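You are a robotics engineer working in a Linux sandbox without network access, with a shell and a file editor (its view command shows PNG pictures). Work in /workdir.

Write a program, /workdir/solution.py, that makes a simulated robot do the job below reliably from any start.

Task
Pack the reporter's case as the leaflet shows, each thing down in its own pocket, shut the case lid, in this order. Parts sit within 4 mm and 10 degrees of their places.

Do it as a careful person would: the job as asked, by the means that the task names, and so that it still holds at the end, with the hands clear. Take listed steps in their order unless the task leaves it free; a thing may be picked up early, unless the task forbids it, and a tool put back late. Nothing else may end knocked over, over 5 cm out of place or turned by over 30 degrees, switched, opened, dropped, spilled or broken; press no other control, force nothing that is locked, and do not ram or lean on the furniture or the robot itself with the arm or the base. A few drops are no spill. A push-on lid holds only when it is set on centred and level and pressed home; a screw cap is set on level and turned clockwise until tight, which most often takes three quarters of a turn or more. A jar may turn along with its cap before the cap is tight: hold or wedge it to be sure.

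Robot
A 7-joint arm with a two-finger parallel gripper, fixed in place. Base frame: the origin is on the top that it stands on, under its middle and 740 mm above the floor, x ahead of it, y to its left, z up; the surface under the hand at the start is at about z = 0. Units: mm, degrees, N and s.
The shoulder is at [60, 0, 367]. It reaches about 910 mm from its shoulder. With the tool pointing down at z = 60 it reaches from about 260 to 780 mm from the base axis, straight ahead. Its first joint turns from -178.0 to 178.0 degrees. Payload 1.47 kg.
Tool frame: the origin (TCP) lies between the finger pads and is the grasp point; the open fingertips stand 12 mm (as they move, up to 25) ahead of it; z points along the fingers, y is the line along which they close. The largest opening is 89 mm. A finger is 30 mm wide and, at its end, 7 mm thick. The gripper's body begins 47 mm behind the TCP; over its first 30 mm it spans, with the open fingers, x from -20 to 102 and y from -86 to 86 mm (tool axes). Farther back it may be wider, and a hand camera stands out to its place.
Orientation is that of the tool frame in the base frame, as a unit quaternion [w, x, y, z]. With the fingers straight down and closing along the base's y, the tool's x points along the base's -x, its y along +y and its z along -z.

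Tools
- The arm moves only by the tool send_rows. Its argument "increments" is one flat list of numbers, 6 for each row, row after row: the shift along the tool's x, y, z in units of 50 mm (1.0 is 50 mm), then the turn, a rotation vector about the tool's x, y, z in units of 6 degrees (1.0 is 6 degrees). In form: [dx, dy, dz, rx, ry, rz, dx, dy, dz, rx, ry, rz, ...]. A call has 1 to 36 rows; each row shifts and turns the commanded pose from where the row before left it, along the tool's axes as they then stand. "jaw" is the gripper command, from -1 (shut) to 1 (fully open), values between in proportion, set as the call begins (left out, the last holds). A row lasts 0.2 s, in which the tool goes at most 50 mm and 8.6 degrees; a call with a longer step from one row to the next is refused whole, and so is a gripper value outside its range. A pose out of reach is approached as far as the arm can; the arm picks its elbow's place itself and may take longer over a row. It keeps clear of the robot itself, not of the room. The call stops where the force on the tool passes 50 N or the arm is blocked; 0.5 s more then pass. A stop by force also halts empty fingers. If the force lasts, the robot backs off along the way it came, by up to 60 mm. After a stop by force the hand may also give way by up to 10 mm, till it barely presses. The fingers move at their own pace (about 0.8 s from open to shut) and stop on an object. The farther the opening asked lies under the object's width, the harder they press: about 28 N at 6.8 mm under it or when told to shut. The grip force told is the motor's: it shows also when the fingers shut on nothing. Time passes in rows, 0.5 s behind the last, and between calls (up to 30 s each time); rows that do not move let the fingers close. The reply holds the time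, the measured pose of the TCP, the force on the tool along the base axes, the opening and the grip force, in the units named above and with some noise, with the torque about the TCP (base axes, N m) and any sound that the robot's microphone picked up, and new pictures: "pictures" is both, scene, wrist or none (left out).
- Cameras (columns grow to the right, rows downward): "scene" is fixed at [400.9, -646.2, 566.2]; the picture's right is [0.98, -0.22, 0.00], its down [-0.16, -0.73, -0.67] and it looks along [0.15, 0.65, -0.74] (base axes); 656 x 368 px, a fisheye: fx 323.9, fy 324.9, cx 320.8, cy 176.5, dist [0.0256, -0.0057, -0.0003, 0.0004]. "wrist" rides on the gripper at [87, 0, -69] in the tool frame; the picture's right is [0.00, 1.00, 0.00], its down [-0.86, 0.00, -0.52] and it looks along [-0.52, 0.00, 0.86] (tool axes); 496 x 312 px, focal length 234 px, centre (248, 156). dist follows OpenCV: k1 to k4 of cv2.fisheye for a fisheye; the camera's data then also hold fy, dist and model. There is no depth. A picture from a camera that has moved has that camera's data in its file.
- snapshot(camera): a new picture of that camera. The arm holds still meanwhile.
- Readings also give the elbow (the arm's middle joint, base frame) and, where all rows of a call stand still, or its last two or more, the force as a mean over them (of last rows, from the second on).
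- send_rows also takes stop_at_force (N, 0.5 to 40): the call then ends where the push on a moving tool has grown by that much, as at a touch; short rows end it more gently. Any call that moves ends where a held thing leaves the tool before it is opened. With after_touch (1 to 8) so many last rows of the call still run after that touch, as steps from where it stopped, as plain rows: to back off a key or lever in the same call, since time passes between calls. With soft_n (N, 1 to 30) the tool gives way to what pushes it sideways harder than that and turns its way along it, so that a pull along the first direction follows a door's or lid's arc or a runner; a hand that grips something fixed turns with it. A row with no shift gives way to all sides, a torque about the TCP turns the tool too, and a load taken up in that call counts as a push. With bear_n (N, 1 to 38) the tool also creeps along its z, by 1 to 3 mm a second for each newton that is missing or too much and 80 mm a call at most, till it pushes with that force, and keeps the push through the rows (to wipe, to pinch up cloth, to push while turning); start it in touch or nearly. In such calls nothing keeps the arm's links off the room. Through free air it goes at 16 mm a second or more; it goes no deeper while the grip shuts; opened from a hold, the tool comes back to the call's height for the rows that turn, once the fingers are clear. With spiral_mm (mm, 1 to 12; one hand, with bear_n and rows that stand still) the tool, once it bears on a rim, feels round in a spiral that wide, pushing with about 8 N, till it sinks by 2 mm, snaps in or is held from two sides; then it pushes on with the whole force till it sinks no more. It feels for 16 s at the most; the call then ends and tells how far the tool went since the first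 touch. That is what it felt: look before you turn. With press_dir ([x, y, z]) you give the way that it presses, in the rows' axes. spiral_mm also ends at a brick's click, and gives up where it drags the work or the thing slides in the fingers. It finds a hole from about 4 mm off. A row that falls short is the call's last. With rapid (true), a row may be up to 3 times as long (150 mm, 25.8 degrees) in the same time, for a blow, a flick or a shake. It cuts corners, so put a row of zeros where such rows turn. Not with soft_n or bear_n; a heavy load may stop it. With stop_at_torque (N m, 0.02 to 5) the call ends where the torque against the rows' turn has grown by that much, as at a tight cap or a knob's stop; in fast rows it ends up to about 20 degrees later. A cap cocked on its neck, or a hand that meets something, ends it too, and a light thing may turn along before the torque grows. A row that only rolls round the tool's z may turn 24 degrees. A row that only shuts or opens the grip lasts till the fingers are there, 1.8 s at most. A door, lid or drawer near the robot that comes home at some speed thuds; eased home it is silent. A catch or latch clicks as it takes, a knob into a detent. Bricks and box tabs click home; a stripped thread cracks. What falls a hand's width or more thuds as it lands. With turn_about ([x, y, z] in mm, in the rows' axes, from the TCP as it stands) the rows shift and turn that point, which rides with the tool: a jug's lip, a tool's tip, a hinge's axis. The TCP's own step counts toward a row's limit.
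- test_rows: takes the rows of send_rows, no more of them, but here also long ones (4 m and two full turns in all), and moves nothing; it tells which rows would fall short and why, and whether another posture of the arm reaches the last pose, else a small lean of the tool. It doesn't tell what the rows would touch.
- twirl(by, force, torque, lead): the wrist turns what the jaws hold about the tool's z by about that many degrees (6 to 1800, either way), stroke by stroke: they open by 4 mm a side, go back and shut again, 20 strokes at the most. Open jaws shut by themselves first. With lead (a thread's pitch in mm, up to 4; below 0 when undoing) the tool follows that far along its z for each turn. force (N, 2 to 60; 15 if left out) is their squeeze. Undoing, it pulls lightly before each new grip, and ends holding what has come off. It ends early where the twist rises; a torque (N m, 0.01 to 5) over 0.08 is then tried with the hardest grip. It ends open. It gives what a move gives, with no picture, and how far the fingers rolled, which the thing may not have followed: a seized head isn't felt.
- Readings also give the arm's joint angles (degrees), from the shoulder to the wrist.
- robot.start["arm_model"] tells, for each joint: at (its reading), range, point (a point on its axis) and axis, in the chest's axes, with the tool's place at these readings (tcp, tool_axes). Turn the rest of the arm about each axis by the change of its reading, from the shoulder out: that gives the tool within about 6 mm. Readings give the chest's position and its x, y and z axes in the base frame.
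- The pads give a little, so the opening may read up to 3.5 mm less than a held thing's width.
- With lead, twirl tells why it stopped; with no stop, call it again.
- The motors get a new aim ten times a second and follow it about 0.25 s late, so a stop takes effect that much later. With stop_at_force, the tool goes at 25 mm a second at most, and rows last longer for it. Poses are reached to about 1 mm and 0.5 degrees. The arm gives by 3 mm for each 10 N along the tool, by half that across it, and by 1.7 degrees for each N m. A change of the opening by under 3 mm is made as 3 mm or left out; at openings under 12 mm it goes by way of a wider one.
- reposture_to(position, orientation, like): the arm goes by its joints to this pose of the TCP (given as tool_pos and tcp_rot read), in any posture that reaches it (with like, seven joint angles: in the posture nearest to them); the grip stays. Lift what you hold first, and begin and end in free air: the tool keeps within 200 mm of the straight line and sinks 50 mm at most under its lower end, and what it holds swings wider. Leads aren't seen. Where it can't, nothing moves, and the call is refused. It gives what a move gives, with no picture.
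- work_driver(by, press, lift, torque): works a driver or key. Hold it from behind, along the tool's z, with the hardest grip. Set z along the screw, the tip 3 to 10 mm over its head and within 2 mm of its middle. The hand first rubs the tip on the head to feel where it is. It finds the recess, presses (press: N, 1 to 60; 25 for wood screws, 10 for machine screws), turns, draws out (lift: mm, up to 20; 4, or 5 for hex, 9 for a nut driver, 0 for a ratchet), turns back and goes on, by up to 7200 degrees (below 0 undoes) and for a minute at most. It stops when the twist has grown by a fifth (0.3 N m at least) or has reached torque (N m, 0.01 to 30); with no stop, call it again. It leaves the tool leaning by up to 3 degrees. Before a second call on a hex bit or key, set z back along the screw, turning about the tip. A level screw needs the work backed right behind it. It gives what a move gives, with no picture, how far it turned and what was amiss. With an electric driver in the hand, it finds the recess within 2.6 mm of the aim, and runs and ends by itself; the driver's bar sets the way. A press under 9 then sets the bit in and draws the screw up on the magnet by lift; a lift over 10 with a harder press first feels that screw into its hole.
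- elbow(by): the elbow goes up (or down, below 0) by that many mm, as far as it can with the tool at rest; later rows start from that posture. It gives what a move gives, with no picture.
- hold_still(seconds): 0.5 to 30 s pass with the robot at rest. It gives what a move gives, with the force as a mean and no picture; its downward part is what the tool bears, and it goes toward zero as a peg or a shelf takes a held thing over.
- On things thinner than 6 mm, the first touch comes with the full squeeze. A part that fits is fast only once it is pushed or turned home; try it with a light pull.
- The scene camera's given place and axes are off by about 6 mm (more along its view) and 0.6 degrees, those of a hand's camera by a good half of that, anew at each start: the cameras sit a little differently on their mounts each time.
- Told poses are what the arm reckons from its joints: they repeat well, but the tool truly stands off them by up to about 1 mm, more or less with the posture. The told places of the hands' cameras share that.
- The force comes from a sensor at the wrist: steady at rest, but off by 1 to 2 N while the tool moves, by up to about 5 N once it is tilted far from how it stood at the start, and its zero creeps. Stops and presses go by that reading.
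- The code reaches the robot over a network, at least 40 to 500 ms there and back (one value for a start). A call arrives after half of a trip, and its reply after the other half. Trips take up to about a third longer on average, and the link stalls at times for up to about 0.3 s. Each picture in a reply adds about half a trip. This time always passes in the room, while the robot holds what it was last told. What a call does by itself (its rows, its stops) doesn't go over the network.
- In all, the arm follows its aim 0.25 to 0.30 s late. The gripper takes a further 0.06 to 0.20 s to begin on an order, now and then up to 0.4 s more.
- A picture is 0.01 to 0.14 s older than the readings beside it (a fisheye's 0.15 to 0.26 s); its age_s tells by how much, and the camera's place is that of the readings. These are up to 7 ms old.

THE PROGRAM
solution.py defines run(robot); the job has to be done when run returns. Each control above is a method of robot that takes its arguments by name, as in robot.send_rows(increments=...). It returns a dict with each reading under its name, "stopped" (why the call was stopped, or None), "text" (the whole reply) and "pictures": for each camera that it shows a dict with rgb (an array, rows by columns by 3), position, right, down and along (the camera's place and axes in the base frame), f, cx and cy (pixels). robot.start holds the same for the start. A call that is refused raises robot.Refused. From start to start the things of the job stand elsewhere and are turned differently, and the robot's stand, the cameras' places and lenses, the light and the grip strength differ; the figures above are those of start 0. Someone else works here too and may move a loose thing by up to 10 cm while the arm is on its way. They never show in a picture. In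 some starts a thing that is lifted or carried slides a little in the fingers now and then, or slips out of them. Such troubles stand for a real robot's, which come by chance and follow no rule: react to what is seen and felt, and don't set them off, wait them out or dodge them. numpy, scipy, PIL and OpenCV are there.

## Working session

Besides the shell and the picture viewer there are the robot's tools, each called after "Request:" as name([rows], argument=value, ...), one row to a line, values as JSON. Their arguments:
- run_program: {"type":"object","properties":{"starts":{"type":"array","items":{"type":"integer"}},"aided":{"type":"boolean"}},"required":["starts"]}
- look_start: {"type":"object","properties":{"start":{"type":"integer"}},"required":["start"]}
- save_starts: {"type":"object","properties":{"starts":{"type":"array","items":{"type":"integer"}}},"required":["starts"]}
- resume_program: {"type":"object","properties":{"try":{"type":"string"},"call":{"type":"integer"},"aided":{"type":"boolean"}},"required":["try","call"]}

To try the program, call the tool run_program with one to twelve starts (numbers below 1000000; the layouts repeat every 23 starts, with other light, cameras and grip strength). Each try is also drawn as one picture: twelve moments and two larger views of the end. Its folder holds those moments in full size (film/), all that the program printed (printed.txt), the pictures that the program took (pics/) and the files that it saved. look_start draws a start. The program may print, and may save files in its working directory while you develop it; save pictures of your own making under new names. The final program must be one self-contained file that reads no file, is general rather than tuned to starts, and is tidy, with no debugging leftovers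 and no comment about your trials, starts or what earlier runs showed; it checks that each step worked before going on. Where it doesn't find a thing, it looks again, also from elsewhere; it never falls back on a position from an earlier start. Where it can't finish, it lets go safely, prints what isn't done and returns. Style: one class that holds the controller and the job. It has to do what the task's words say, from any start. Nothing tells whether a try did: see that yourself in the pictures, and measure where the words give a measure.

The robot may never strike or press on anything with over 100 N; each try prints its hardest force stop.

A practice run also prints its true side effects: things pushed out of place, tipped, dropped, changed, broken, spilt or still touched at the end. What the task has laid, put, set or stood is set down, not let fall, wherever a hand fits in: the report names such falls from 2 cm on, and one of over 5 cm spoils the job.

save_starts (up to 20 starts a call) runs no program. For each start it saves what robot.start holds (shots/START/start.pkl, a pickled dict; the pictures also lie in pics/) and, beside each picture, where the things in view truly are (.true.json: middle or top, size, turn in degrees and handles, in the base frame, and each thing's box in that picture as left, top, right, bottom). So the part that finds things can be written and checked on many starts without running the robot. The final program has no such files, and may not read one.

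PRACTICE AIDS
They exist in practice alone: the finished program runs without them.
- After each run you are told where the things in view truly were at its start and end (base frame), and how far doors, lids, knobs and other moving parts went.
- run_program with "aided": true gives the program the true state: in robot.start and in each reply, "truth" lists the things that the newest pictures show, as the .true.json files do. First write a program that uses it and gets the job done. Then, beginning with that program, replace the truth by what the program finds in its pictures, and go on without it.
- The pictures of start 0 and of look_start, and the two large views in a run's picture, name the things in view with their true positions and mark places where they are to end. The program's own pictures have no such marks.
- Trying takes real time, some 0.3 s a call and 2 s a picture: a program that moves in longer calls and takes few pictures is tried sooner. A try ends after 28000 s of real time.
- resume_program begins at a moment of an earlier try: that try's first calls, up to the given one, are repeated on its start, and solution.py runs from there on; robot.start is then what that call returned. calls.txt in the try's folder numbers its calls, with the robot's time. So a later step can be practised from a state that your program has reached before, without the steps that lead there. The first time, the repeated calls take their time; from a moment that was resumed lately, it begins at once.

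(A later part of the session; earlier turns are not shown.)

```bash
cd /workdir && cat src/00_head.py src/10_geom.py
```

```text
"""Packs the reporter's case as its leaflet shows and shuts the lid.

Lengths are in mm, angles in degrees, poses are 4 x 4 matrices. The case frame lies on the table
under the case, with x from the hinge to the handle and y along the hinge.
"""
from functools import lru_cache
from itertools import islice, product
from types import SimpleNamespace as Record

import cv2
import numpy as np
from numpy.linalg import inv, norm
from scipy import ndimage
from scipy.spatial.transform import Rotation

UP = np.array([0.0, 0.0, 1.0])

# The arm: upper arm and forearm as (offset, length), then the wrist and the hand.
UPPER_ARM, FOREARM = (52.5, 293.0), (-77.5, 342.5)
WRIST_OFFSET, WRIST_MOTOR, HAND_LENGTH = 76.0, 50.0, 247.0
FULL_OPENING = 89.0

# The case and the board that it stands on.
BOARD_TOP, RACK_FLOOR, CRADLE_FLOOR, RACK_TOP, FOAM_TOP = 10.0, 14.0, 15.7, 28.0, 48.0
BOARD_SIZE = (314.0, 800.0)
CASE_MIDDLE, CASE_SIZE = (5.0, 0.0, 29.25), (190.0, 310.0, 38.5)
HINGE, LID_OPEN, SHUT_LID_TOP = (-94.0, 0.0, 50.0), 105.0, 81.0
LID_PARTS = [((99, 0, 18), (190, 310, 36)), ((202, 0, 17), (16, 70, 14))]
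RACKS = [((-120, -280, 19), (34, 170, 18)), ((-120, 280, 19), (36, 150, 18)),
         ((-45, 280, 19), (50, 150, 18))]
CRADLE = [((-56, -226, 19), (37, 12, 18)), ((-56, -344, 19), (37, 12, 18))]
NOTCH = [(0, 0, (300, 500, 68)), (-46, 0, (40, 400, 96)), (96, 0, (140, 400, 96)),
         (0, -68, (80, 100, 96)), (0, 118, (80, 200, 96))]

# Where the parts lie, beside the case, as (x from, x to, y from, y to), and how high they are carried.
SIDES = [(-215, 190, -450, -160), (-160, 190, 160, 480)]
INSIDE, EVERYWHERE = (-80, 90, -140, 145), (-280, 200, -560, 560)
CARRY_HEIGHT = 88.0

# How far the hand stands back before it takes a part, and how much wider it opens to let go.
APPROACH, RELEASE = 48.0, 4.0

# The opening asked for a soft part, which the full grip would squash.
SOFT_GRIP = {"muff": 28.0}

# Where a part that has met its pocket's rim is tried next, round the place that the camera gives.
TAPS = [(0, 0), (0, 0), (1.3, 0), (-1.3, 0), (0.6, 1.2), (-0.6, -1.2), (-0.6, 1.2), (0.6, -1.2), (2.6, 0), (-2.6, 0)]

# The pull (N) on a part that sticks, the arm's give (mm/N) along the tool's axes, and when to give up.
FREEING_PULL, ARM_GIVE = 21.0, (0.15, 0.15, 0.3)
MOST_SETBACKS = {"searches": 30, "collisions": 2}

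# The parts, in their own frames: z is the axis of a round part and points up in a packed box.
SHAPES = {
    "battery": ("box", (100, 24, 30)), "microphone": ("round", (21, 21, 180)),
    "recorder": ("box", (108, 50, 30)), "cell": ("round", (14, 14, 49)),
    "adaptor": ("round", (19, 19, 52)), "white wallet": ("box", (32, 12, 42)),
    "blue wallet": ("box", (32, 12, 42)), "red wallet": ("box", (32, 12, 42)),
    "cube": ("box", (38, 38, 34)), "muff": ("round", (40, 40, 46)),
    "pod": ("round", (40, 40, 26)), "tape": ("round", (42, 42, 25)),
}

# How the parts look: the profiles (z, radius) of the round ones, and the bevels of the boxes.
PROFILES = {
    "microphone": [(-90, 9.6), (30, 10.5), (90, 10.5)],
    "cell": [(-23.9, 7), (23.6, 7)],
    "adaptor": [(-25.2, 9.5), (25.6, 9.5)],
    "muff": [(-23, 16), (-19.8, 20), (10, 20), (20, 16.5)],
    "pod": [(-13, 17.5), (-11, 19.7), (10.5, 20), (13, 18)],
}
BEVELS = {"recorder": 2.8, "battery": 3.2}

# Printed edges, each with 1 where it is lighter inside or above, -1 where darker and 0 where either:
# panels (x from, x to, half width) and discs (x, radius) on the top, and bands (z) round the side.
PANELS = {"recorder": [(-51, -22, 20, 1), (-11.2, 28.2, 17.3, 1)]}
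DISCS = {"recorder": [(39.3, 7, 0)], "cube": [(0, 11, -1)], "tape": [(0, 11, -1)], "adaptor": [(0, 7.7, -1)]}
BANDS = {"adaptor": [(3.7, -1), (15, 1)], "cell": [(11.1, 0)], "microphone": [(30, 1)]}


def ring(radius, z, count=8):
    return [(radius * np.cos(a), radius * np.sin(a), z) for a in np.arange(count) * 2 * np.pi / count]


def flank(radius, *heights):
    return [(radius * np.cos(a), radius * np.sin(a), z) for z in heights for a in (-0.7, 0, 0.7)]


# The tones seen at points of a part, and contrasts as (face, dark points, light points).
# A round part is taken with its x towards the camera. White counts only on top, where the light falls.
PLAIN = {"battery": "teal", "blue wallet": "blue", "red wallet": "red", "muff": "yellow", "pod": "purple"}
TONES = {
    **{kind: [(tone, np.array(list(product((-0.27, 0.27), repeat=3))) * SHAPES[kind][1])]
       for kind, tone in PLAIN.items()},
    "white wallet": [("white", [(x * s, y * s, z * s) for s in (-1, 1) for a in (-10, 0, 10)
                                for x, y, z in ((a, 0, 21), (a, 6, 14), (a, 6, -14), (16, 0, a))])],
    "recorder": [("red", [(39, 0, 15)])],
    "microphone": [("grey", [(0, 0, z) for z in range(-75, 80, 25)])],
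    "cell": [("green", flank(6, -18, -10, -2, 8)), ("bare", [(0, 0, 22)])],
    "adaptor": [("grey", [(0, 0, -15), (0, 0, 5), (0, 0, 22)])],
    "cube": [("white", ring(15, 17))],
    "tape": [("grey", ring(17, 12.5)), ("core", ring(7, 12.5))],
}
CONTRASTS = {
    "recorder": [((0, 0, 1), [(x, y, 15) for x in (-16.5, -16.5, 33) for y in (-13, 13)],
                  [(x, y, 15) for x in (-30, -5, 22) for y in (-13, 13)])],
    "microphone": [((1, 0, 0), flank(10, -70, -30, 0, 22), flank(10, 35, 50, 70, 85))],
    "adaptor": [((0, 0, 1), ring(5.8, 26), ring(8.5, 26)), ((0, 0, 1), ring(13, 26), ring(8.5, 26)),
                ((1, 0, 0), flank(9.5, 7, 9, 12), flank(9.5, -15, -1, 20))],
    "cube": [((0, 0, 1), ring(6, 17), ring(15, 17))],
    "tape": [((0, 0, 1), ring(6, 12.5), ring(17, 12.5))],
}

# Contrasts too fine to search by, which tell a part's ends apart: a battery's dots, a wallet's seam,
# the metal beyond a cell's sleeve.
SEAM = [(face, [(x, y, z) for z in (11, 11)], [(x, y, z) for z in (8, 14)])
        for x, y, face in [(16 * s, y, (s, 0, 0)) for s in (-1, 1) for y in (-2, 0, 2)]
        + [(x, 6 * s, (0, s, 0)) for s in (-1, 1) for x in range(-12, 13, 4)]]
FINE_MARKS = {
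    **{kind: SEAM for kind in SHAPES if "wallet" in kind},
    "battery": [((0, 0, 1), [(x, 6, 15) for x in range(20, 39, 2)], [(x, 0, 15) for x in range(20, 39, 2)])],
}
SLEEVE_MIDDLE = -6.9
BARE_METAL = [(np.sqrt(49 - y * y), y, z) for z in (15, 18, 21) for y in range(-5, 6)]

# What a search for a part looks for first: a tone, or else many edges, at a point of it, or else on top.
CUES = {**{kind: (tone, (0, 0, 0)) for kind, tone in PLAIN.items()}, "white wallet": ("white", None),
        "recorder": ("red", (39, 0, 15)), "microphone": (None, (0, 0, 60)), "cell": ("green", (0, 0, -6)),
        "adaptor": (None, (0, 0, 20)), "cube": ("white", (13, 13, 17)), "tape": (None, (0, 0, 10))}
HUES = {"red": (2, 14), "yellow": (54, 26), "green": (128, 40), "teal": (186, 22), "blue": (217, 22),
        "purple": (275, 30), "core": (28, 25)}

# The match that a part has to reach where racks or other parts can look somewhat like it.
CLEAR_MATCH = {"white wallet": 0.68, "cube": 0.62, "red wallet": 0.55, "adaptor": 0.47, "recorder": 0.47,
               "tape": 0.47, "microphone": 0.42}

# The leaflet's steps: for each pocket its part, its middle (x, y) and the height of its floor.
LEAFLET = [
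    [("battery", -3, -86, 34), ("microphone", -55, -52, 34), ("recorder", 59, -86, 34)],
    [("cell", x, -3, 18) for x in (-15, 15, 45, 75)] + [("adaptor", x, 35, 18) for x in (-11, 29, 69)],
    [("white wallet", 73, 73, 24), ("blue wallet", 32, 73, 24), ("red wallet", -9, 73, 24)],
    [("cube", 65, 124, 32), ("muff", 3, 124, 24), ("pod", -57, 124, 37), ("tape", -57, 68, 37)],
]


class CasePacker:
    """The controller and the job."""

    def __init__(self, robot):
        self.robot = robot
        model = robot.start["arm_model"]
        self.shoulder = np.add(robot.start["chest position"], model["point"][0])
        self.joint_range = np.array(model["range"], float)
        self.note(robot.start)
        self.aim = self.tool.copy()
        self.mount = np.eye(4)
        self.lens = inv(self.tool) @ self.camera_pose(robot.start["pictures"]["wrist"])
        self.first_view = self.make_view(robot.start["pictures"]["wrist"])
        self.case = self.board = None
        self.lid_angle = LID_OPEN
        self.things, self.held = [], None
        self.case_views, self.barred = [], []
        self.setbacks = dict.fromkeys(MOST_SETBACKS, 0)
        self.steps = [[Record(kind=kind, x=x, y=y, floor=floor, thing=None)
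                       for kind, x, y, floor in step] for step in LEAFLET]
        self.pockets = [pocket for step in self.steps for pocket in step]

    def say(self, *a): print('[%s]' % (len(getattr(self.robot, 'log', 'x')) - 1), *[np.round(x, 2).tolist() if isinstance(x, (float, np.ndarray, np.floating)) else x for x in a])  # DEV
    dbg = {}  # DEV
    def rec(self, tag, kind, pose, view): self.dbg.setdefault('rec', []).append((tag, kind, pose.copy(), len(self.robot.log) - 1, self.case.copy(), [(t.kind, t.pose.copy(), bool(t.pocket)) for t in self.things if t is not self.held]))  # DEV
    # ------------------------------------------------------------------ geometry

    @staticmethod
    def shift(x, y, z):
        pose = np.eye(4)
        pose[:3, 3] = x, y, z
        return pose

    @staticmethod
    def turn(x=0.0, y=0.0, z=0.0):
        """The pose that turns by this rotation vector."""
        pose = np.eye(4)
        pose[:3, :3] = cv2.Rodrigues(np.radians([x, y, z]))[0]
        return pose

    @staticmethod
    def carry(pose, points):
        """Points taken from a frame (or a stack of frames) into its parent frame."""
        points = np.asarray(points, float)
        origin = pose[..., :3, 3] if points.ndim == 1 else pose[..., None, :3, 3]
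        return points @ np.swapaxes(pose[..., :3, :3], -1, -2) + origin

    @staticmethod
    def angle(a, b):
        return np.degrees(np.arccos(np.clip(np.dot(a, b) / norm(a) / norm(b), -1, 1)))

    @staticmethod
    def turn_between(a, b):
        """The rotation vector from pose a to pose b, in the axes of a."""
        return Rotation.from_matrix(a[:3, :3].T @ b[:3, :3]).as_rotvec(degrees=True)

    def nudged(self, pose, change):
        """The pose shifted along, and turned on the spot about, the base axes."""
        moved = self.turn(*change[3:]) @ pose
        moved[:3, 3] = pose[:3, 3] + change[:3]
        return moved

    def solid(self, pose, size, shape="box"):
        return Record(pose=pose, inward=inv(pose), half=np.array(size, float) / 2, round=shape == "round")

    def body(self, kind, pose):
        shape, size = SHAPES[kind]
        return self.solid(pose, size, shape)

    def distance(self, solid, points):
        """How far each point lies outside a solid (below 0: inside)."""
        local = np.abs(self.carry(solid.inward, points))
        z = local[..., 2] - solid.half[2]
        if solid.round:
            x = np.hypot(local[..., 0], local[..., 1]) - solid.half[0]
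            y = np.minimum(x, 0)
        else:
            x, y = local[..., 0] - solid.half[0], local[..., 1] - solid.half[1]
        outside = np.sqrt(np.maximum(x, 0) ** 2 + np.maximum(y, 0) ** 2 + np.maximum(z, 0) ** 2)
        return outside + np.minimum(np.maximum(np.maximum(x, y), z), 0)

    def hidden(self, eye, points, solids, margin=1.0):
        """Which points have a solid between them and the eye."""
        covered = np.zeros(len(points), bool)
        for solid in solids:
            start = self.carry(solid.inward, eye)
            way = self.carry(solid.inward, points) - start + 1e-9
            half = solid.half + margin
            ends = np.array([(-half - start) / way, (half - start) / way])
            enter, leave = ends.min(0).max(1), ends.max(0).min(1)
            if solid.round:
                square = (way[:, :2] ** 2).sum(1)
                nearest = -way[:, :2] @ start[:2] / square
                chord = np.sqrt(np.maximum(nearest ** 2 - (start[:2] @ start[:2] - half[0] ** 2) / square, 0))
                enter, leave = np.maximum(enter, nearest - chord), np.minimum(leave, nearest + chord)
            covered |= (enter < leave) & (leave > 0) & (enter < 1 - (2 + 3 * margin) / norm(way, axis=1))
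        return covered

    def lid_pose(self, angle):
        return self.case @ self.shift(*HINGE) @ self.turn(y=-angle)

    def lid_solids(self):
        return [self.solid(self.lid_pose(self.lid_angle) @ self.shift(*at), size) for at, size in LID_PARTS]

    def racks(self):
        return [self.solid(self.board @ self.shift(*at), size) for at, size in RACKS]

    def case_solid(self):
        return self.solid(self.case @ self.shift(*CASE_MIDDLE), CASE_SIZE)

    def foam(self, pocket=None):
        """The case as fingertips meet it: beside the microphone's pocket it has a notch for them."""
        if pocket is None or pocket.kind != "microphone":
            return [self.case_solid()]
        return [self.solid(self.case @ self.shift(pocket.x + x, pocket.y + y, 0), size) for x, y, size in NOTCH]

    def fixtures(self):
        """The lid, the leaflet, the shirt on the table, the robot's stand and mast, and the racks."""
        leaflet = self.board @ self.shift(-269, -339, 0) @ self.turn(z=-10) @ self.turn(y=-30)
        solids = [self.solid(leaflet @ self.shift(-10, 0, 150), (30, 430, 310)),
                  self.solid(self.board @ self.shift(-205, 600, 30), (210, 240, 60)),
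                  self.solid(self.board @ self.shift(-205, 610, 70), (170, 170, 140), "round"),
                  self.solid(self.shift(-3, 45, 51), (286, 346, 102)),
                  self.solid(self.shift(-102, 174, 450), (60, 60, 700), "round"),
                  self.solid(self.shift(*self.shoulder[:2], 250), (140, 140, 320), "round")]
        solids += [self.solid(self.board @ self.shift(*at), size) for at, size in CRADLE]
        return solids + self.racks() + self.lid_solids()

    def ground(self):
        return [self.solid(self.shift(0, 0, -500), (4000, 4000, 1000)),
                self.solid(self.board, BOARD_SIZE + (2 * BOARD_TOP,))]

    def obstacles(self, but=None):
        others = [thing for thing in self.things if thing is not but and thing is not self.held]
        return self.fixtures() + [self.body(thing.kind, thing.pose) for thing in others]

    def scenery(self, but=None):
        return self.obstacles(but) + self.foam()
```

```bash
cd /workdir && cat src/20_arm.py src/30_move.py src/40_see.py
```

```text
    # ------------------------------------------------------------------ the arm's shape and reach

    def links(self, joints):
        """The tool's pose and the forearm (its elbow, wrist and wrist motor) at these joint angles."""
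        elbow = (self.shift(*self.shoulder) @ self.turn(z=joints[0]) @ self.turn(y=joints[1])
                 @ self.turn(z=joints[2]) @ self.shift(UPPER_ARM[0], 0, UPPER_ARM[1]))
        wrist = elbow @ self.turn(y=joints[3]) @ self.shift(FOREARM[0], 0, FOREARM[1]) @ self.turn(z=joints[4])
        tool = wrist @ self.turn(y=joints[5]) @ self.shift(-WRIST_OFFSET, 0, HAND_LENGTH) @ self.turn(z=joints[6] + 180)
        return tool, [elbow[:3, 3], wrist[:3, 3], wrist[:3, 3] - WRIST_MOTOR * wrist[:3, 1]]

    def postures(self, tools):
        """For a stack of tool poses: the joint angles with the elbow up, and whether they are usable."""
        axis = tools[:, :3, 2]
        flange = tools[:, :3, 3] - HAND_LENGTH * axis - self.shoulder
        upper, fore = norm(UPPER_ARM), norm(FOREARM)
        outward = np.cross(axis, np.cross(UP, flange))
        outward /= norm(outward, axis=1, keepdims=True) + 1e-9
        sideways = np.cross(axis, outward)

        def fold(swing):
            offset = np.cos(swing)[:, None] * outward + np.sin(swing)[:, None] * sideways
            wrist = flange - WRIST_OFFSET * offset
            span = norm(wrist, axis=1)
            bend = np.arccos(np.clip((span ** 2 - upper ** 2 - fore ** 2) / (2 * upper * fore), -1, 1))
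            first = np.arctan2(wrist[:, 1], wrist[:, 0])
            lean = np.arccos(wrist[:, 2] / span) - np.arctan2(fore * np.sin(bend), upper + fore * np.cos(bend))
            slope = lean + bend - np.arctan2(*FOREARM)
            radial = np.c_[np.cos(first), np.sin(first), 0 * first]
            along = np.sin(slope)[:, None] * radial + np.cos(slope)[:, None] * UP
            elbow = upper * (np.sin(lean)[:, None] * radial + np.cos(lean)[:, None] * UP)
            pivot = np.cross(offset, axis)
            return Record(offset=offset, wrist=wrist, span=span, first=first, lean=lean, slope=slope,
                          along=along, across=np.cross(UP, radial), elbow=elbow, pivot=pivot,
                          skew=(along * pivot).sum(1))

        def about(line, a, b):
            return np.arctan2((np.cross(a, b) * line).sum(1), (a * b).sum(1))

        swing = np.zeros(len(tools))
        for _ in range(8):
            skew = fold(swing).skew
            swing -= np.clip(skew * 1e-3 / (fold(swing + 1e-3).skew - skew + 1e-12), -0.4, 0.4)
        arm = fold(swing)
        second = arm.lean - np.arctan2(*UPPER_ARM)
        joints = np.degrees(np.c_[arm.first, second, 0 * second, arm.slope - second,
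                                  about(arm.along, arm.across, arm.pivot), about(arm.pivot, arm.along, axis),
                                  about(axis, arm.offset, tools[:, :3, 0])])
        usable = ((np.abs(arm.skew) < 1e-3) & (arm.span < upper + fore - 6) & (np.abs(joints[:, 4]) < 100)
                  & (joints[:, 1] > -40) & (joints > self.joint_range[:, 0] + 6).all(1)
                  & (joints < self.joint_range[:, 1] - 6).all(1))
        forearms = self.shoulder + np.stack([arm.elbow, arm.wrist, arm.wrist - WRIST_MOTOR * arm.pivot], 1)
        return Record(joints=joints, usable=usable, span=arm.span, forearms=forearms)

    @staticmethod
    def tip(opening):
        """How far the fingertips stand ahead of the TCP: they swing on links 55 mm long."""
        return np.sqrt(55.0 ** 2 - (opening / 2 - 9) ** 2) - 29.9

    def finger_balls(self, opening):
        """Balls (x, y, z, radius) that outline the fingers and their links in the tool frame."""
        y, z = opening / 2, self.tip(opening)
        balls = [(x, y + out, z - back, 1) for x in (-14, -7, 0, 7, 14) for out, back in ((1, 1), (6, 1))]
        balls += [(x, y + 3.5, z - back, 3.5) for x in (-11.5, 11.5) for back in (8, 16, 24, 32)]
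        balls += [(x, y + 12, z - back, 2) for x in (-7, 0, 7) for back in (9.5, 18, 27)]
        balls += [(x, y + out, z - back, 8) for x in (-9, 9) for out, back in ((10, 38), (18, 50), (27, 61))]
        balls += [(0, y + 29, z - 76, 12), (0, (y + 64) / 2, (z - 167) / 2, 14)]
        balls = np.array(balls, float)
        return np.vstack([balls, balls * (1, -1, 1, 1)])

    def hand_balls(self, opening):
        balls = [(0, y, -67, 20) for y in (-32, -11, 11, 32)] + [(0, y, -95, 32) for y in (-22, 0, 22)]
        balls += [(0, y, -125, 39) for y in (-10, 10)] + [(0, 0, z, 50) for z in (-165, -205, -245, -270)]
        balls += [(x, y, -56, 8) for x in (-13, 24) for y in (-39, -13, 13, 39)] + [(0, y, -170, 13) for y in (-46, 46)]
        balls += [(-50, y, z, 8) for y in (-10, 10) for z in (-96, -108, -120)]
        balls += [(92, 0, -76, 22), (72, 0, -95, 12), (55, 0, -115, 12)]
        return np.vstack([self.finger_balls(opening), balls])

    def part_balls(self, kind, pose):
        """Points on the edges of a part, as balls without radius."""
        shape, size = SHAPES[kind]
        half = np.array(size) / 2
        levels = np.linspace(-1, 1, 2 + size[2] // 15)
        if shape == "round":
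            points = [(np.cos(a), np.sin(a), z) for a in np.arange(8) * np.pi / 4 for z in levels]
        else:
            points = list(product(np.linspace(-1, 1, 2 + size[0] // 15), (-1, 0, 1), (-1, 1)))
        return np.c_[self.carry(pose, points * half), np.zeros(len(points))]

    def room(self, centres, radii, solids, enough=30.0):
        """For each of several sets of balls, its least distance from the solids, up to enough."""
        least = np.full(len(centres), enough)
        low, high = (centres - radii[:, None]).min(1), (centres + radii[:, None]).max(1)
        for solid in solids:
            middle, extent = solid.pose[:3, 3], np.abs(solid.pose[:3, :3]) @ solid.half
            gap = np.maximum(low - middle - extent, middle - extent - high).max(1)
            near = (gap < least) & (least > -10)
            if near.any():
                least[near] = np.minimum(least[near], (self.distance(solid, centres[near]) - radii).min(1))
        return least

    def hand_room(self, tools, balls, solids, enough=30.0):
        return self.room(self.carry(tools, balls[:, :3]), balls[:, 3], solids, enough)

    def arm_room(self, forearms, solids):
        shares = np.linspace(0, 1, 7)
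        balls = np.array([(a, 1 - a, 0, 62) for a in shares] + [(a, 0, 1 - a, 48) for a in shares[:3]])
        return self.room(balls[:, :3] @ forearms, balls[:, 3], solids)

    # ------------------------------------------------------------------ moving

    def note(self, reply):
        """Keeps the readings of a reply."""
        w, x, y, z = reply["tcp_rot"]
        self.tool = self.shift(*reply["tool_pos"])
        self.tool[:3, :3] = Rotation.from_quat([x, y, z, w]).as_matrix()
        self.joints = np.array(reply["joint angles"], float)
        self.opening, self.squeeze = reply["grip_width"], reply["grip_force"]
        self.wrench = np.array([*reply["contact_force"], *reply["torque"]], float)
        return reply

    def count_setback(self, kind):
        self.setbacks[kind] += 1
        if self.setbacks[kind] > MOST_SETBACKS[kind]:
            raise RuntimeError(f"too many {kind}")

    def follow(self, poses, **options):
        """Sends one row for each pose. The rows count from the last commanded pose, self.aim."""
        reply = None
        for first in range(0, len(poses), 36):
            rows = []
            for pose in poses[first:first + 36]:
                rows += list((inv(self.aim) @ pose)[:3, 3] / 50) + list(self.turn_between(self.aim, pose) / 6)
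                self.aim = pose
            reply = self.note(self.robot.send_rows(increments=[float(value) for value in rows], **options))
            if reply["stopped"] or norm(self.aim[:3, 3] - self.tool[:3, 3]) > 15:
                self.aim = self.tool.copy()
                break
        return reply

    def line(self, start, goal, step):
        """Poses along the straight way from start to goal, one for each row."""
        way, turn = goal[:3, 3] - start[:3, 3], self.turn_between(start, goal)
        count = int(np.ceil(max(norm(way) / step, norm(turn) / 6, 1)))
        shares = np.arange(1, count + 1) / count
        return [self.shift(*way * share) @ start @ self.turn(*turn * share) for share in shares]

    def glide(self, goal, step=20.0, **options):
        return self.follow(self.line(self.aim, goal, step), **options)

    def pause(self, rows=1, **options):
        return self.follow([self.aim] * rows, **options)

    def set_jaws(self, opening):
        return self.pause(jaw=float(np.clip(2 * opening / FULL_OPENING - 1, -1, 1)))

    def touch(self, goal, force=5.0, step=5.0):
        """Goes gently towards the goal. Returns how far short of it a touch has stopped the tool."""
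        way = goal[:3, 3] - self.aim[:3, 3]
        way /= norm(way) + 1e-9
        if not self.glide(goal, step, stop_at_force=force)["stopped"]:
            return 0.0
        short = way @ (goal[:3, 3] - self.tool[:3, 3])
        self.aim = self.shift(*-short * way) @ goal
        return short

    def rise(self):
        """Lifts the hand straight up till it, or what it holds, is above all parts."""
        lift = CARRY_HEIGHT - self.carry(self.tool, self.load_balls()[:, :3])[:, 2].min()
        if lift > 3:
            eased = self.shift(0, 0, min(12, lift)) @ self.aim
            self.follow(self.line(self.aim, eased, 6) + self.line(eased, self.shift(0, 0, lift) @ self.aim, 20))

    def load_balls(self):
        """The hand with what it holds."""
        balls = self.hand_balls(self.opening)
        return np.vstack([balls, self.part_balls(self.held.kind, self.held.grip)]) if self.held else balls

    def swing_room(self, start, end, balls, solids):
        """How close the arm comes to things while its joints go evenly from start to end."""
        reach = norm(self.links(start)[0][:3, 3] - self.links(end)[0][:3, 3])
        count = 3 + int(max(reach / 12, np.abs(end - start).max() / 6))
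        tools, forearms = map(np.array, zip(*map(self.links, np.linspace(start, end, count))))
        return np.minimum(self.hand_room(tools, balls, solids), self.arm_room(forearms, solids))

    def route(self, goal):
        """Stations (pose, joints) of the shortest way to the goal that keeps clear of everything."""
        balls, solids = self.load_balls(), self.scenery() + self.ground()

        def raised(pose, height, ahead):
            back = max(0.0, ahead - self.carry(inv(self.case), pose[:3, 3])[0])
            return self.shift(*(UP * max(0.0, height - pose[2, 3]) + back * self.case[:3, 0])) @ pose

        ways = [[goal]]
        for height, ahead in product((130, 180, 250, 330), (-999, 40)):
            leave, arrive = raised(self.tool, height, ahead), raised(goal, height, ahead)
            ways += [[leave, goal], [arrive, goal], [leave, arrive, goal]]
        best, best_room = None, -np.inf
        for way in ways:
            arm = self.postures(np.array(way))
            if not arm.usable.all():
                continue
            joints = [self.joints, *arm.joints]
            room = np.concatenate([self.swing_room(a, b, balls, solids) for a, b in zip(joints, joints[1:])])
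            order = np.arange(len(room))
            wanted = np.minimum(20, np.minimum(room[0] - 2 + 2 * order, room[-1] - 2 + 2 * order[::-1]))
            if (room - wanted).min() > best_room:
                best, best_room = list(zip(way, arm.joints)), (room - wanted).min()
            if best_room >= 0:
                break
        return best if best_room > -12 else None

    def travel(self, goal):
        """Goes through free air to a pose, with the elbow up. Tells whether it got there."""
        stations = self.route(goal)
        return stations is not None and all(self.swing(pose, joints) for pose, joints in stations)

    def swing(self, pose, joints):
        """Goes to a pose by the joints or, where that is refused, along the same way by rows."""
        x, y, z, w = Rotation.from_matrix(pose[:3, :3]).as_quat().tolist()
        try:
            reply = self.note(self.robot.reposture_to(position=pose[:3, 3].tolist(), orientation=[w, x, y, z],
                                                      like=joints.tolist()))
        except self.robot.Refused:
            self.say('REFUSED', self.joints, joints, __import__('sys').exc_info()[1])  # DEV
            way = [self.aim] + [self.links(some)[0] for some in np.linspace(self.joints, joints, 8)[1:-1]] + [pose]
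            reply = self.follow([step for a, b in zip(way, way[1:]) for step in self.line(a, b, 20)], stop_at_force=10)
        arrived = not reply["stopped"] and norm(self.tool[:3, 3] - pose[:3, 3]) < 5
        self.aim = pose.copy() if arrived else self.tool.copy()
        if reply["stopped"] and not (self.held and not self.holding()):
            self.count_setback("collisions")
        return arrived

    # ------------------------------------------------------------------ pictures

    def camera_pose(self, picture):
        pose = self.shift(*picture["position"])
        axes = np.array([picture["right"], picture["down"], picture["along"]], float).T
        pose[:3, :3] = Rotation.from_matrix(axes).as_matrix()
        return pose

    def make_view(self, picture):
        """A hand-camera picture, scaled so that its usual grey is 1 in each colour, with its camera."""
        image = cv2.GaussianBlur(picture["rgb"].astype(np.float32), (0, 0), 0.7) + 4
        pixels = image[::4, ::4].reshape(-1, 3)
        tint = pixels / pixels.mean(1, keepdims=True)
        spread = np.ptp(tint, axis=1)
        grey = spread <= max(0.35, np.percentile(spread, 20))
        image /= np.median(tint[grey], axis=0) * np.median(pixels[grey])
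        grain = np.median(np.abs(np.diff(image[::4], axis=1)))
        return Record(image=image, told=self.tool @ self.lens, tool=self.tool.copy(), opening=self.opening,
                      focal=picture["f"], centre=np.array([picture["cx"] - 0.5, picture["cy"] - 0.5]),
                      faint=0.02 + 2 * grain, edges=None, tones={})

    def look(self):
        return self.make_view(self.pause(pictures="wrist")["pictures"]["wrist"])

    def eye(self, view):
        return (view.told @ self.mount)[:3, 3]

    def project(self, view, points, mount=None):
        local = self.carry(inv(view.told @ (self.mount if mount is None else mount)), points)
        return local[..., :2] / np.maximum(local[..., 2:], 1) * view.focal + view.centre

    @staticmethod
    def sample(image, pixels, smooth=cv2.INTER_LINEAR):
        """The image's values at a list or a grid of pixel places."""
        places = np.asarray(pixels, np.float32)
        values = cv2.remap(image, places if places.ndim == 3 else places[None], None, smooth,
                           borderMode=cv2.BORDER_REPLICATE)
        return values if places.ndim == 3 else values[0]

    def finger_solids(self, view):
        y, z = view.opening / 2, self.tip(view.opening)
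        parts = [(y + 3.5, z - 20, (31, 7, 40)), (y + 9, z - 28, (18, 10, 40)), (y + 21, z - 66, (36, 40, 64))]
        return [self.solid(view.tool @ self.shift(0, side * out, ahead), size)
                for side in (-1, 1) for out, ahead, size in parts]

    def in_sight(self, view, points, solids):
        pixels = self.project(view, points)
        inside = ((pixels > 4) & (pixels < np.array(view.image.shape[1::-1]) - 5)).all(1)
        return inside & ~self.hidden(self.eye(view), points, solids + self.finger_solids(view))

    def clarity(self, view, points):
        """How much a view counts for points, from 1 for near ones to 0 for those too far off to make out."""
        return self.ramp(norm(points - self.eye(view), axis=-1), 500, 240)

    def viewpoints(self, area, height):
        """Free tool poses, with their joint angles, that look at an area of the board frame from this height."""
        middle, poses = self.carry(self.board, (np.mean(area[:2]), np.mean(area[2:]), 0)), []
        extent = self.board[:3, :2] * np.maximum((np.ptp(area[:2]) / 2, np.ptp(area[2:]) / 2), 0.45 * height)
        for place in product(np.linspace(-1, 1, 5), repeat=2):
            eye = middle + extent @ place + height * UP
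            targets = [middle + extent @ (0.4 * np.add(place, aside)) for aside in ((1, 0), (-1, 0), (0, 1), (0, -1))]
            for target, roll in product([middle] + targets, np.radians(np.arange(0, 360, 30))):
                along = (target - eye) / norm(target - eye)
                right = np.cross([np.cos(roll), np.sin(roll), 0], along)
                camera = self.shift(*eye)
                camera[:3, :3] = np.c_[right, np.cross(along, right), along * norm(right)] / norm(right)
                poses.append(camera @ inv(self.lens))
        poses = np.array(poses)
        arm = self.postures(poses)
        good = np.flatnonzero(arm.usable & (arm.joints[:, 5] > 15) & (arm.joints[:, 1] > -20) & (poses[:, 2, 2] < -0.6))
        solids = self.fixtures() + [self.solid(np.eye(4), (4000, 4000, 130))]
        good = good[np.minimum(self.hand_room(poses[good], self.load_balls(), solids),
                               self.arm_room(arm.forearms[good], solids)) > 25]
        return poses[good], arm.joints[good]

    def survey(self, area, count, height):
        """Pictures of an area of the board frame, each from where it best adds to those before."""
        x, y = np.meshgrid(np.linspace(*area[:2], 8), np.linspace(*area[2:], 8))
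        points = self.carry(self.board, np.c_[x.ravel(), y.ravel(), np.full(x.size, 25.0)])
        poses, joints = self.viewpoints(area, height)
        cameras, first = poses @ self.lens, self.first_view
        local = self.carry(inv(cameras), points)
        across, down = np.moveaxis(local[..., :2] / np.maximum(local[..., 2:], 1) * first.focal / first.centre, -1, 0)
        seen = (np.abs(across) < 0.93) & (np.abs(down) < 0.9) & ((down < 0.15) | (np.abs(across) > 0.35 * down + 0.08))
        for eye in np.unique(cameras[:, :3, 3].round(), axis=0):
            seen[norm(cameras[:, :3, 3] - eye, axis=1) < 2] &= ~self.hidden(eye, points, self.lid_solids(), 10)
        rays = points - cameras[:, None, :3, 3]
        squares = (rays ** 2).sum(2)[..., None, None]
        gains = (np.eye(3) - rays[..., None] * rays[..., None, :] / squares) * (height ** 2 / squares) ** 2
        gains *= seen[..., None, None]
        known, views, shunned = 0.15 * np.eye(3), [], np.zeros(len(poses))
        for _ in range(2 * count if len(poses) else 0):
            doubt = np.log(np.trace(inv(known + gains), axis1=2, axis2=3).mean(1))
            best = np.argmin(doubt + shunned + np.abs(joints - self.joints).max(1) / 1500)
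            if self.travel(poses[best]):
                views.append(self.look())
                known = known + gains[best]
            shunned += np.abs(joints - joints[best])[:, :4].max(1) < 8
            if len(views) == count:
                break
        return views

    def find_edges(self, view, pixels, normals, reach, sense):
        """Along each normal: how far off the clearest near edge lies, and its strength.

        The sense is 1 for an edge from dark to light, -1 for the other way and 0 for any edge.
        """
        steps = np.arange(-reach - 1, reach + 1.1, 0.5)
        places, along = pixels[:, None] + normals[:, None] * steps[:, None], normals[:, None, ::-1] * (1, -1)
        profile = sum(self.sample(view.image, places + side * along, cv2.INTER_CUBIC) for side in (-1, 0, 1)) / 3
        change = profile[:, 2:] - profile[:, :-2]
        sense = np.reshape(sense, (-1, 1))
        slope = np.where(sense, sense * change.mean(2), np.sqrt((change ** 2).mean(2)))
        before, middle, after = slope[:, :-2], slope[:, 1:-1], slope[:, 2:]
        steps = steps[2:-2]
        peaks = (middle >= before) & (middle > after) & (middle > 0)
        merit = np.sqrt(np.clip(middle, 0, 0.25)) * peaks * np.exp(-0.7 * (steps / reach) ** 2)
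        best = np.arange(len(pixels)), merit.argmax(1)
        curve = np.minimum(before[best] + after[best] - 2 * middle[best], -1e-6)
        offsets = steps[best[1]] + np.clip(0.25 * (before[best] - after[best]) / curve, -0.25, 0.25)
        return offsets, middle[best] * peaks[best]

    @staticmethod
    def descend(misses, count, scale, stiffness):
        """One robust Gauss-Newton step for count parameters that start at zero."""
        now = misses(np.zeros(count))
        slopes = np.array([(misses(step) - now) / 0.01 for step in 0.01 * np.eye(count)]).T
        change = np.zeros(count)
        for _ in range(4):
            weighted = slopes.T / (1 + ((now + slopes @ change) / scale) ** 2)
            change = -np.linalg.solve(weighted @ slopes + stiffness * np.eye(count), weighted @ now)
        return change
```

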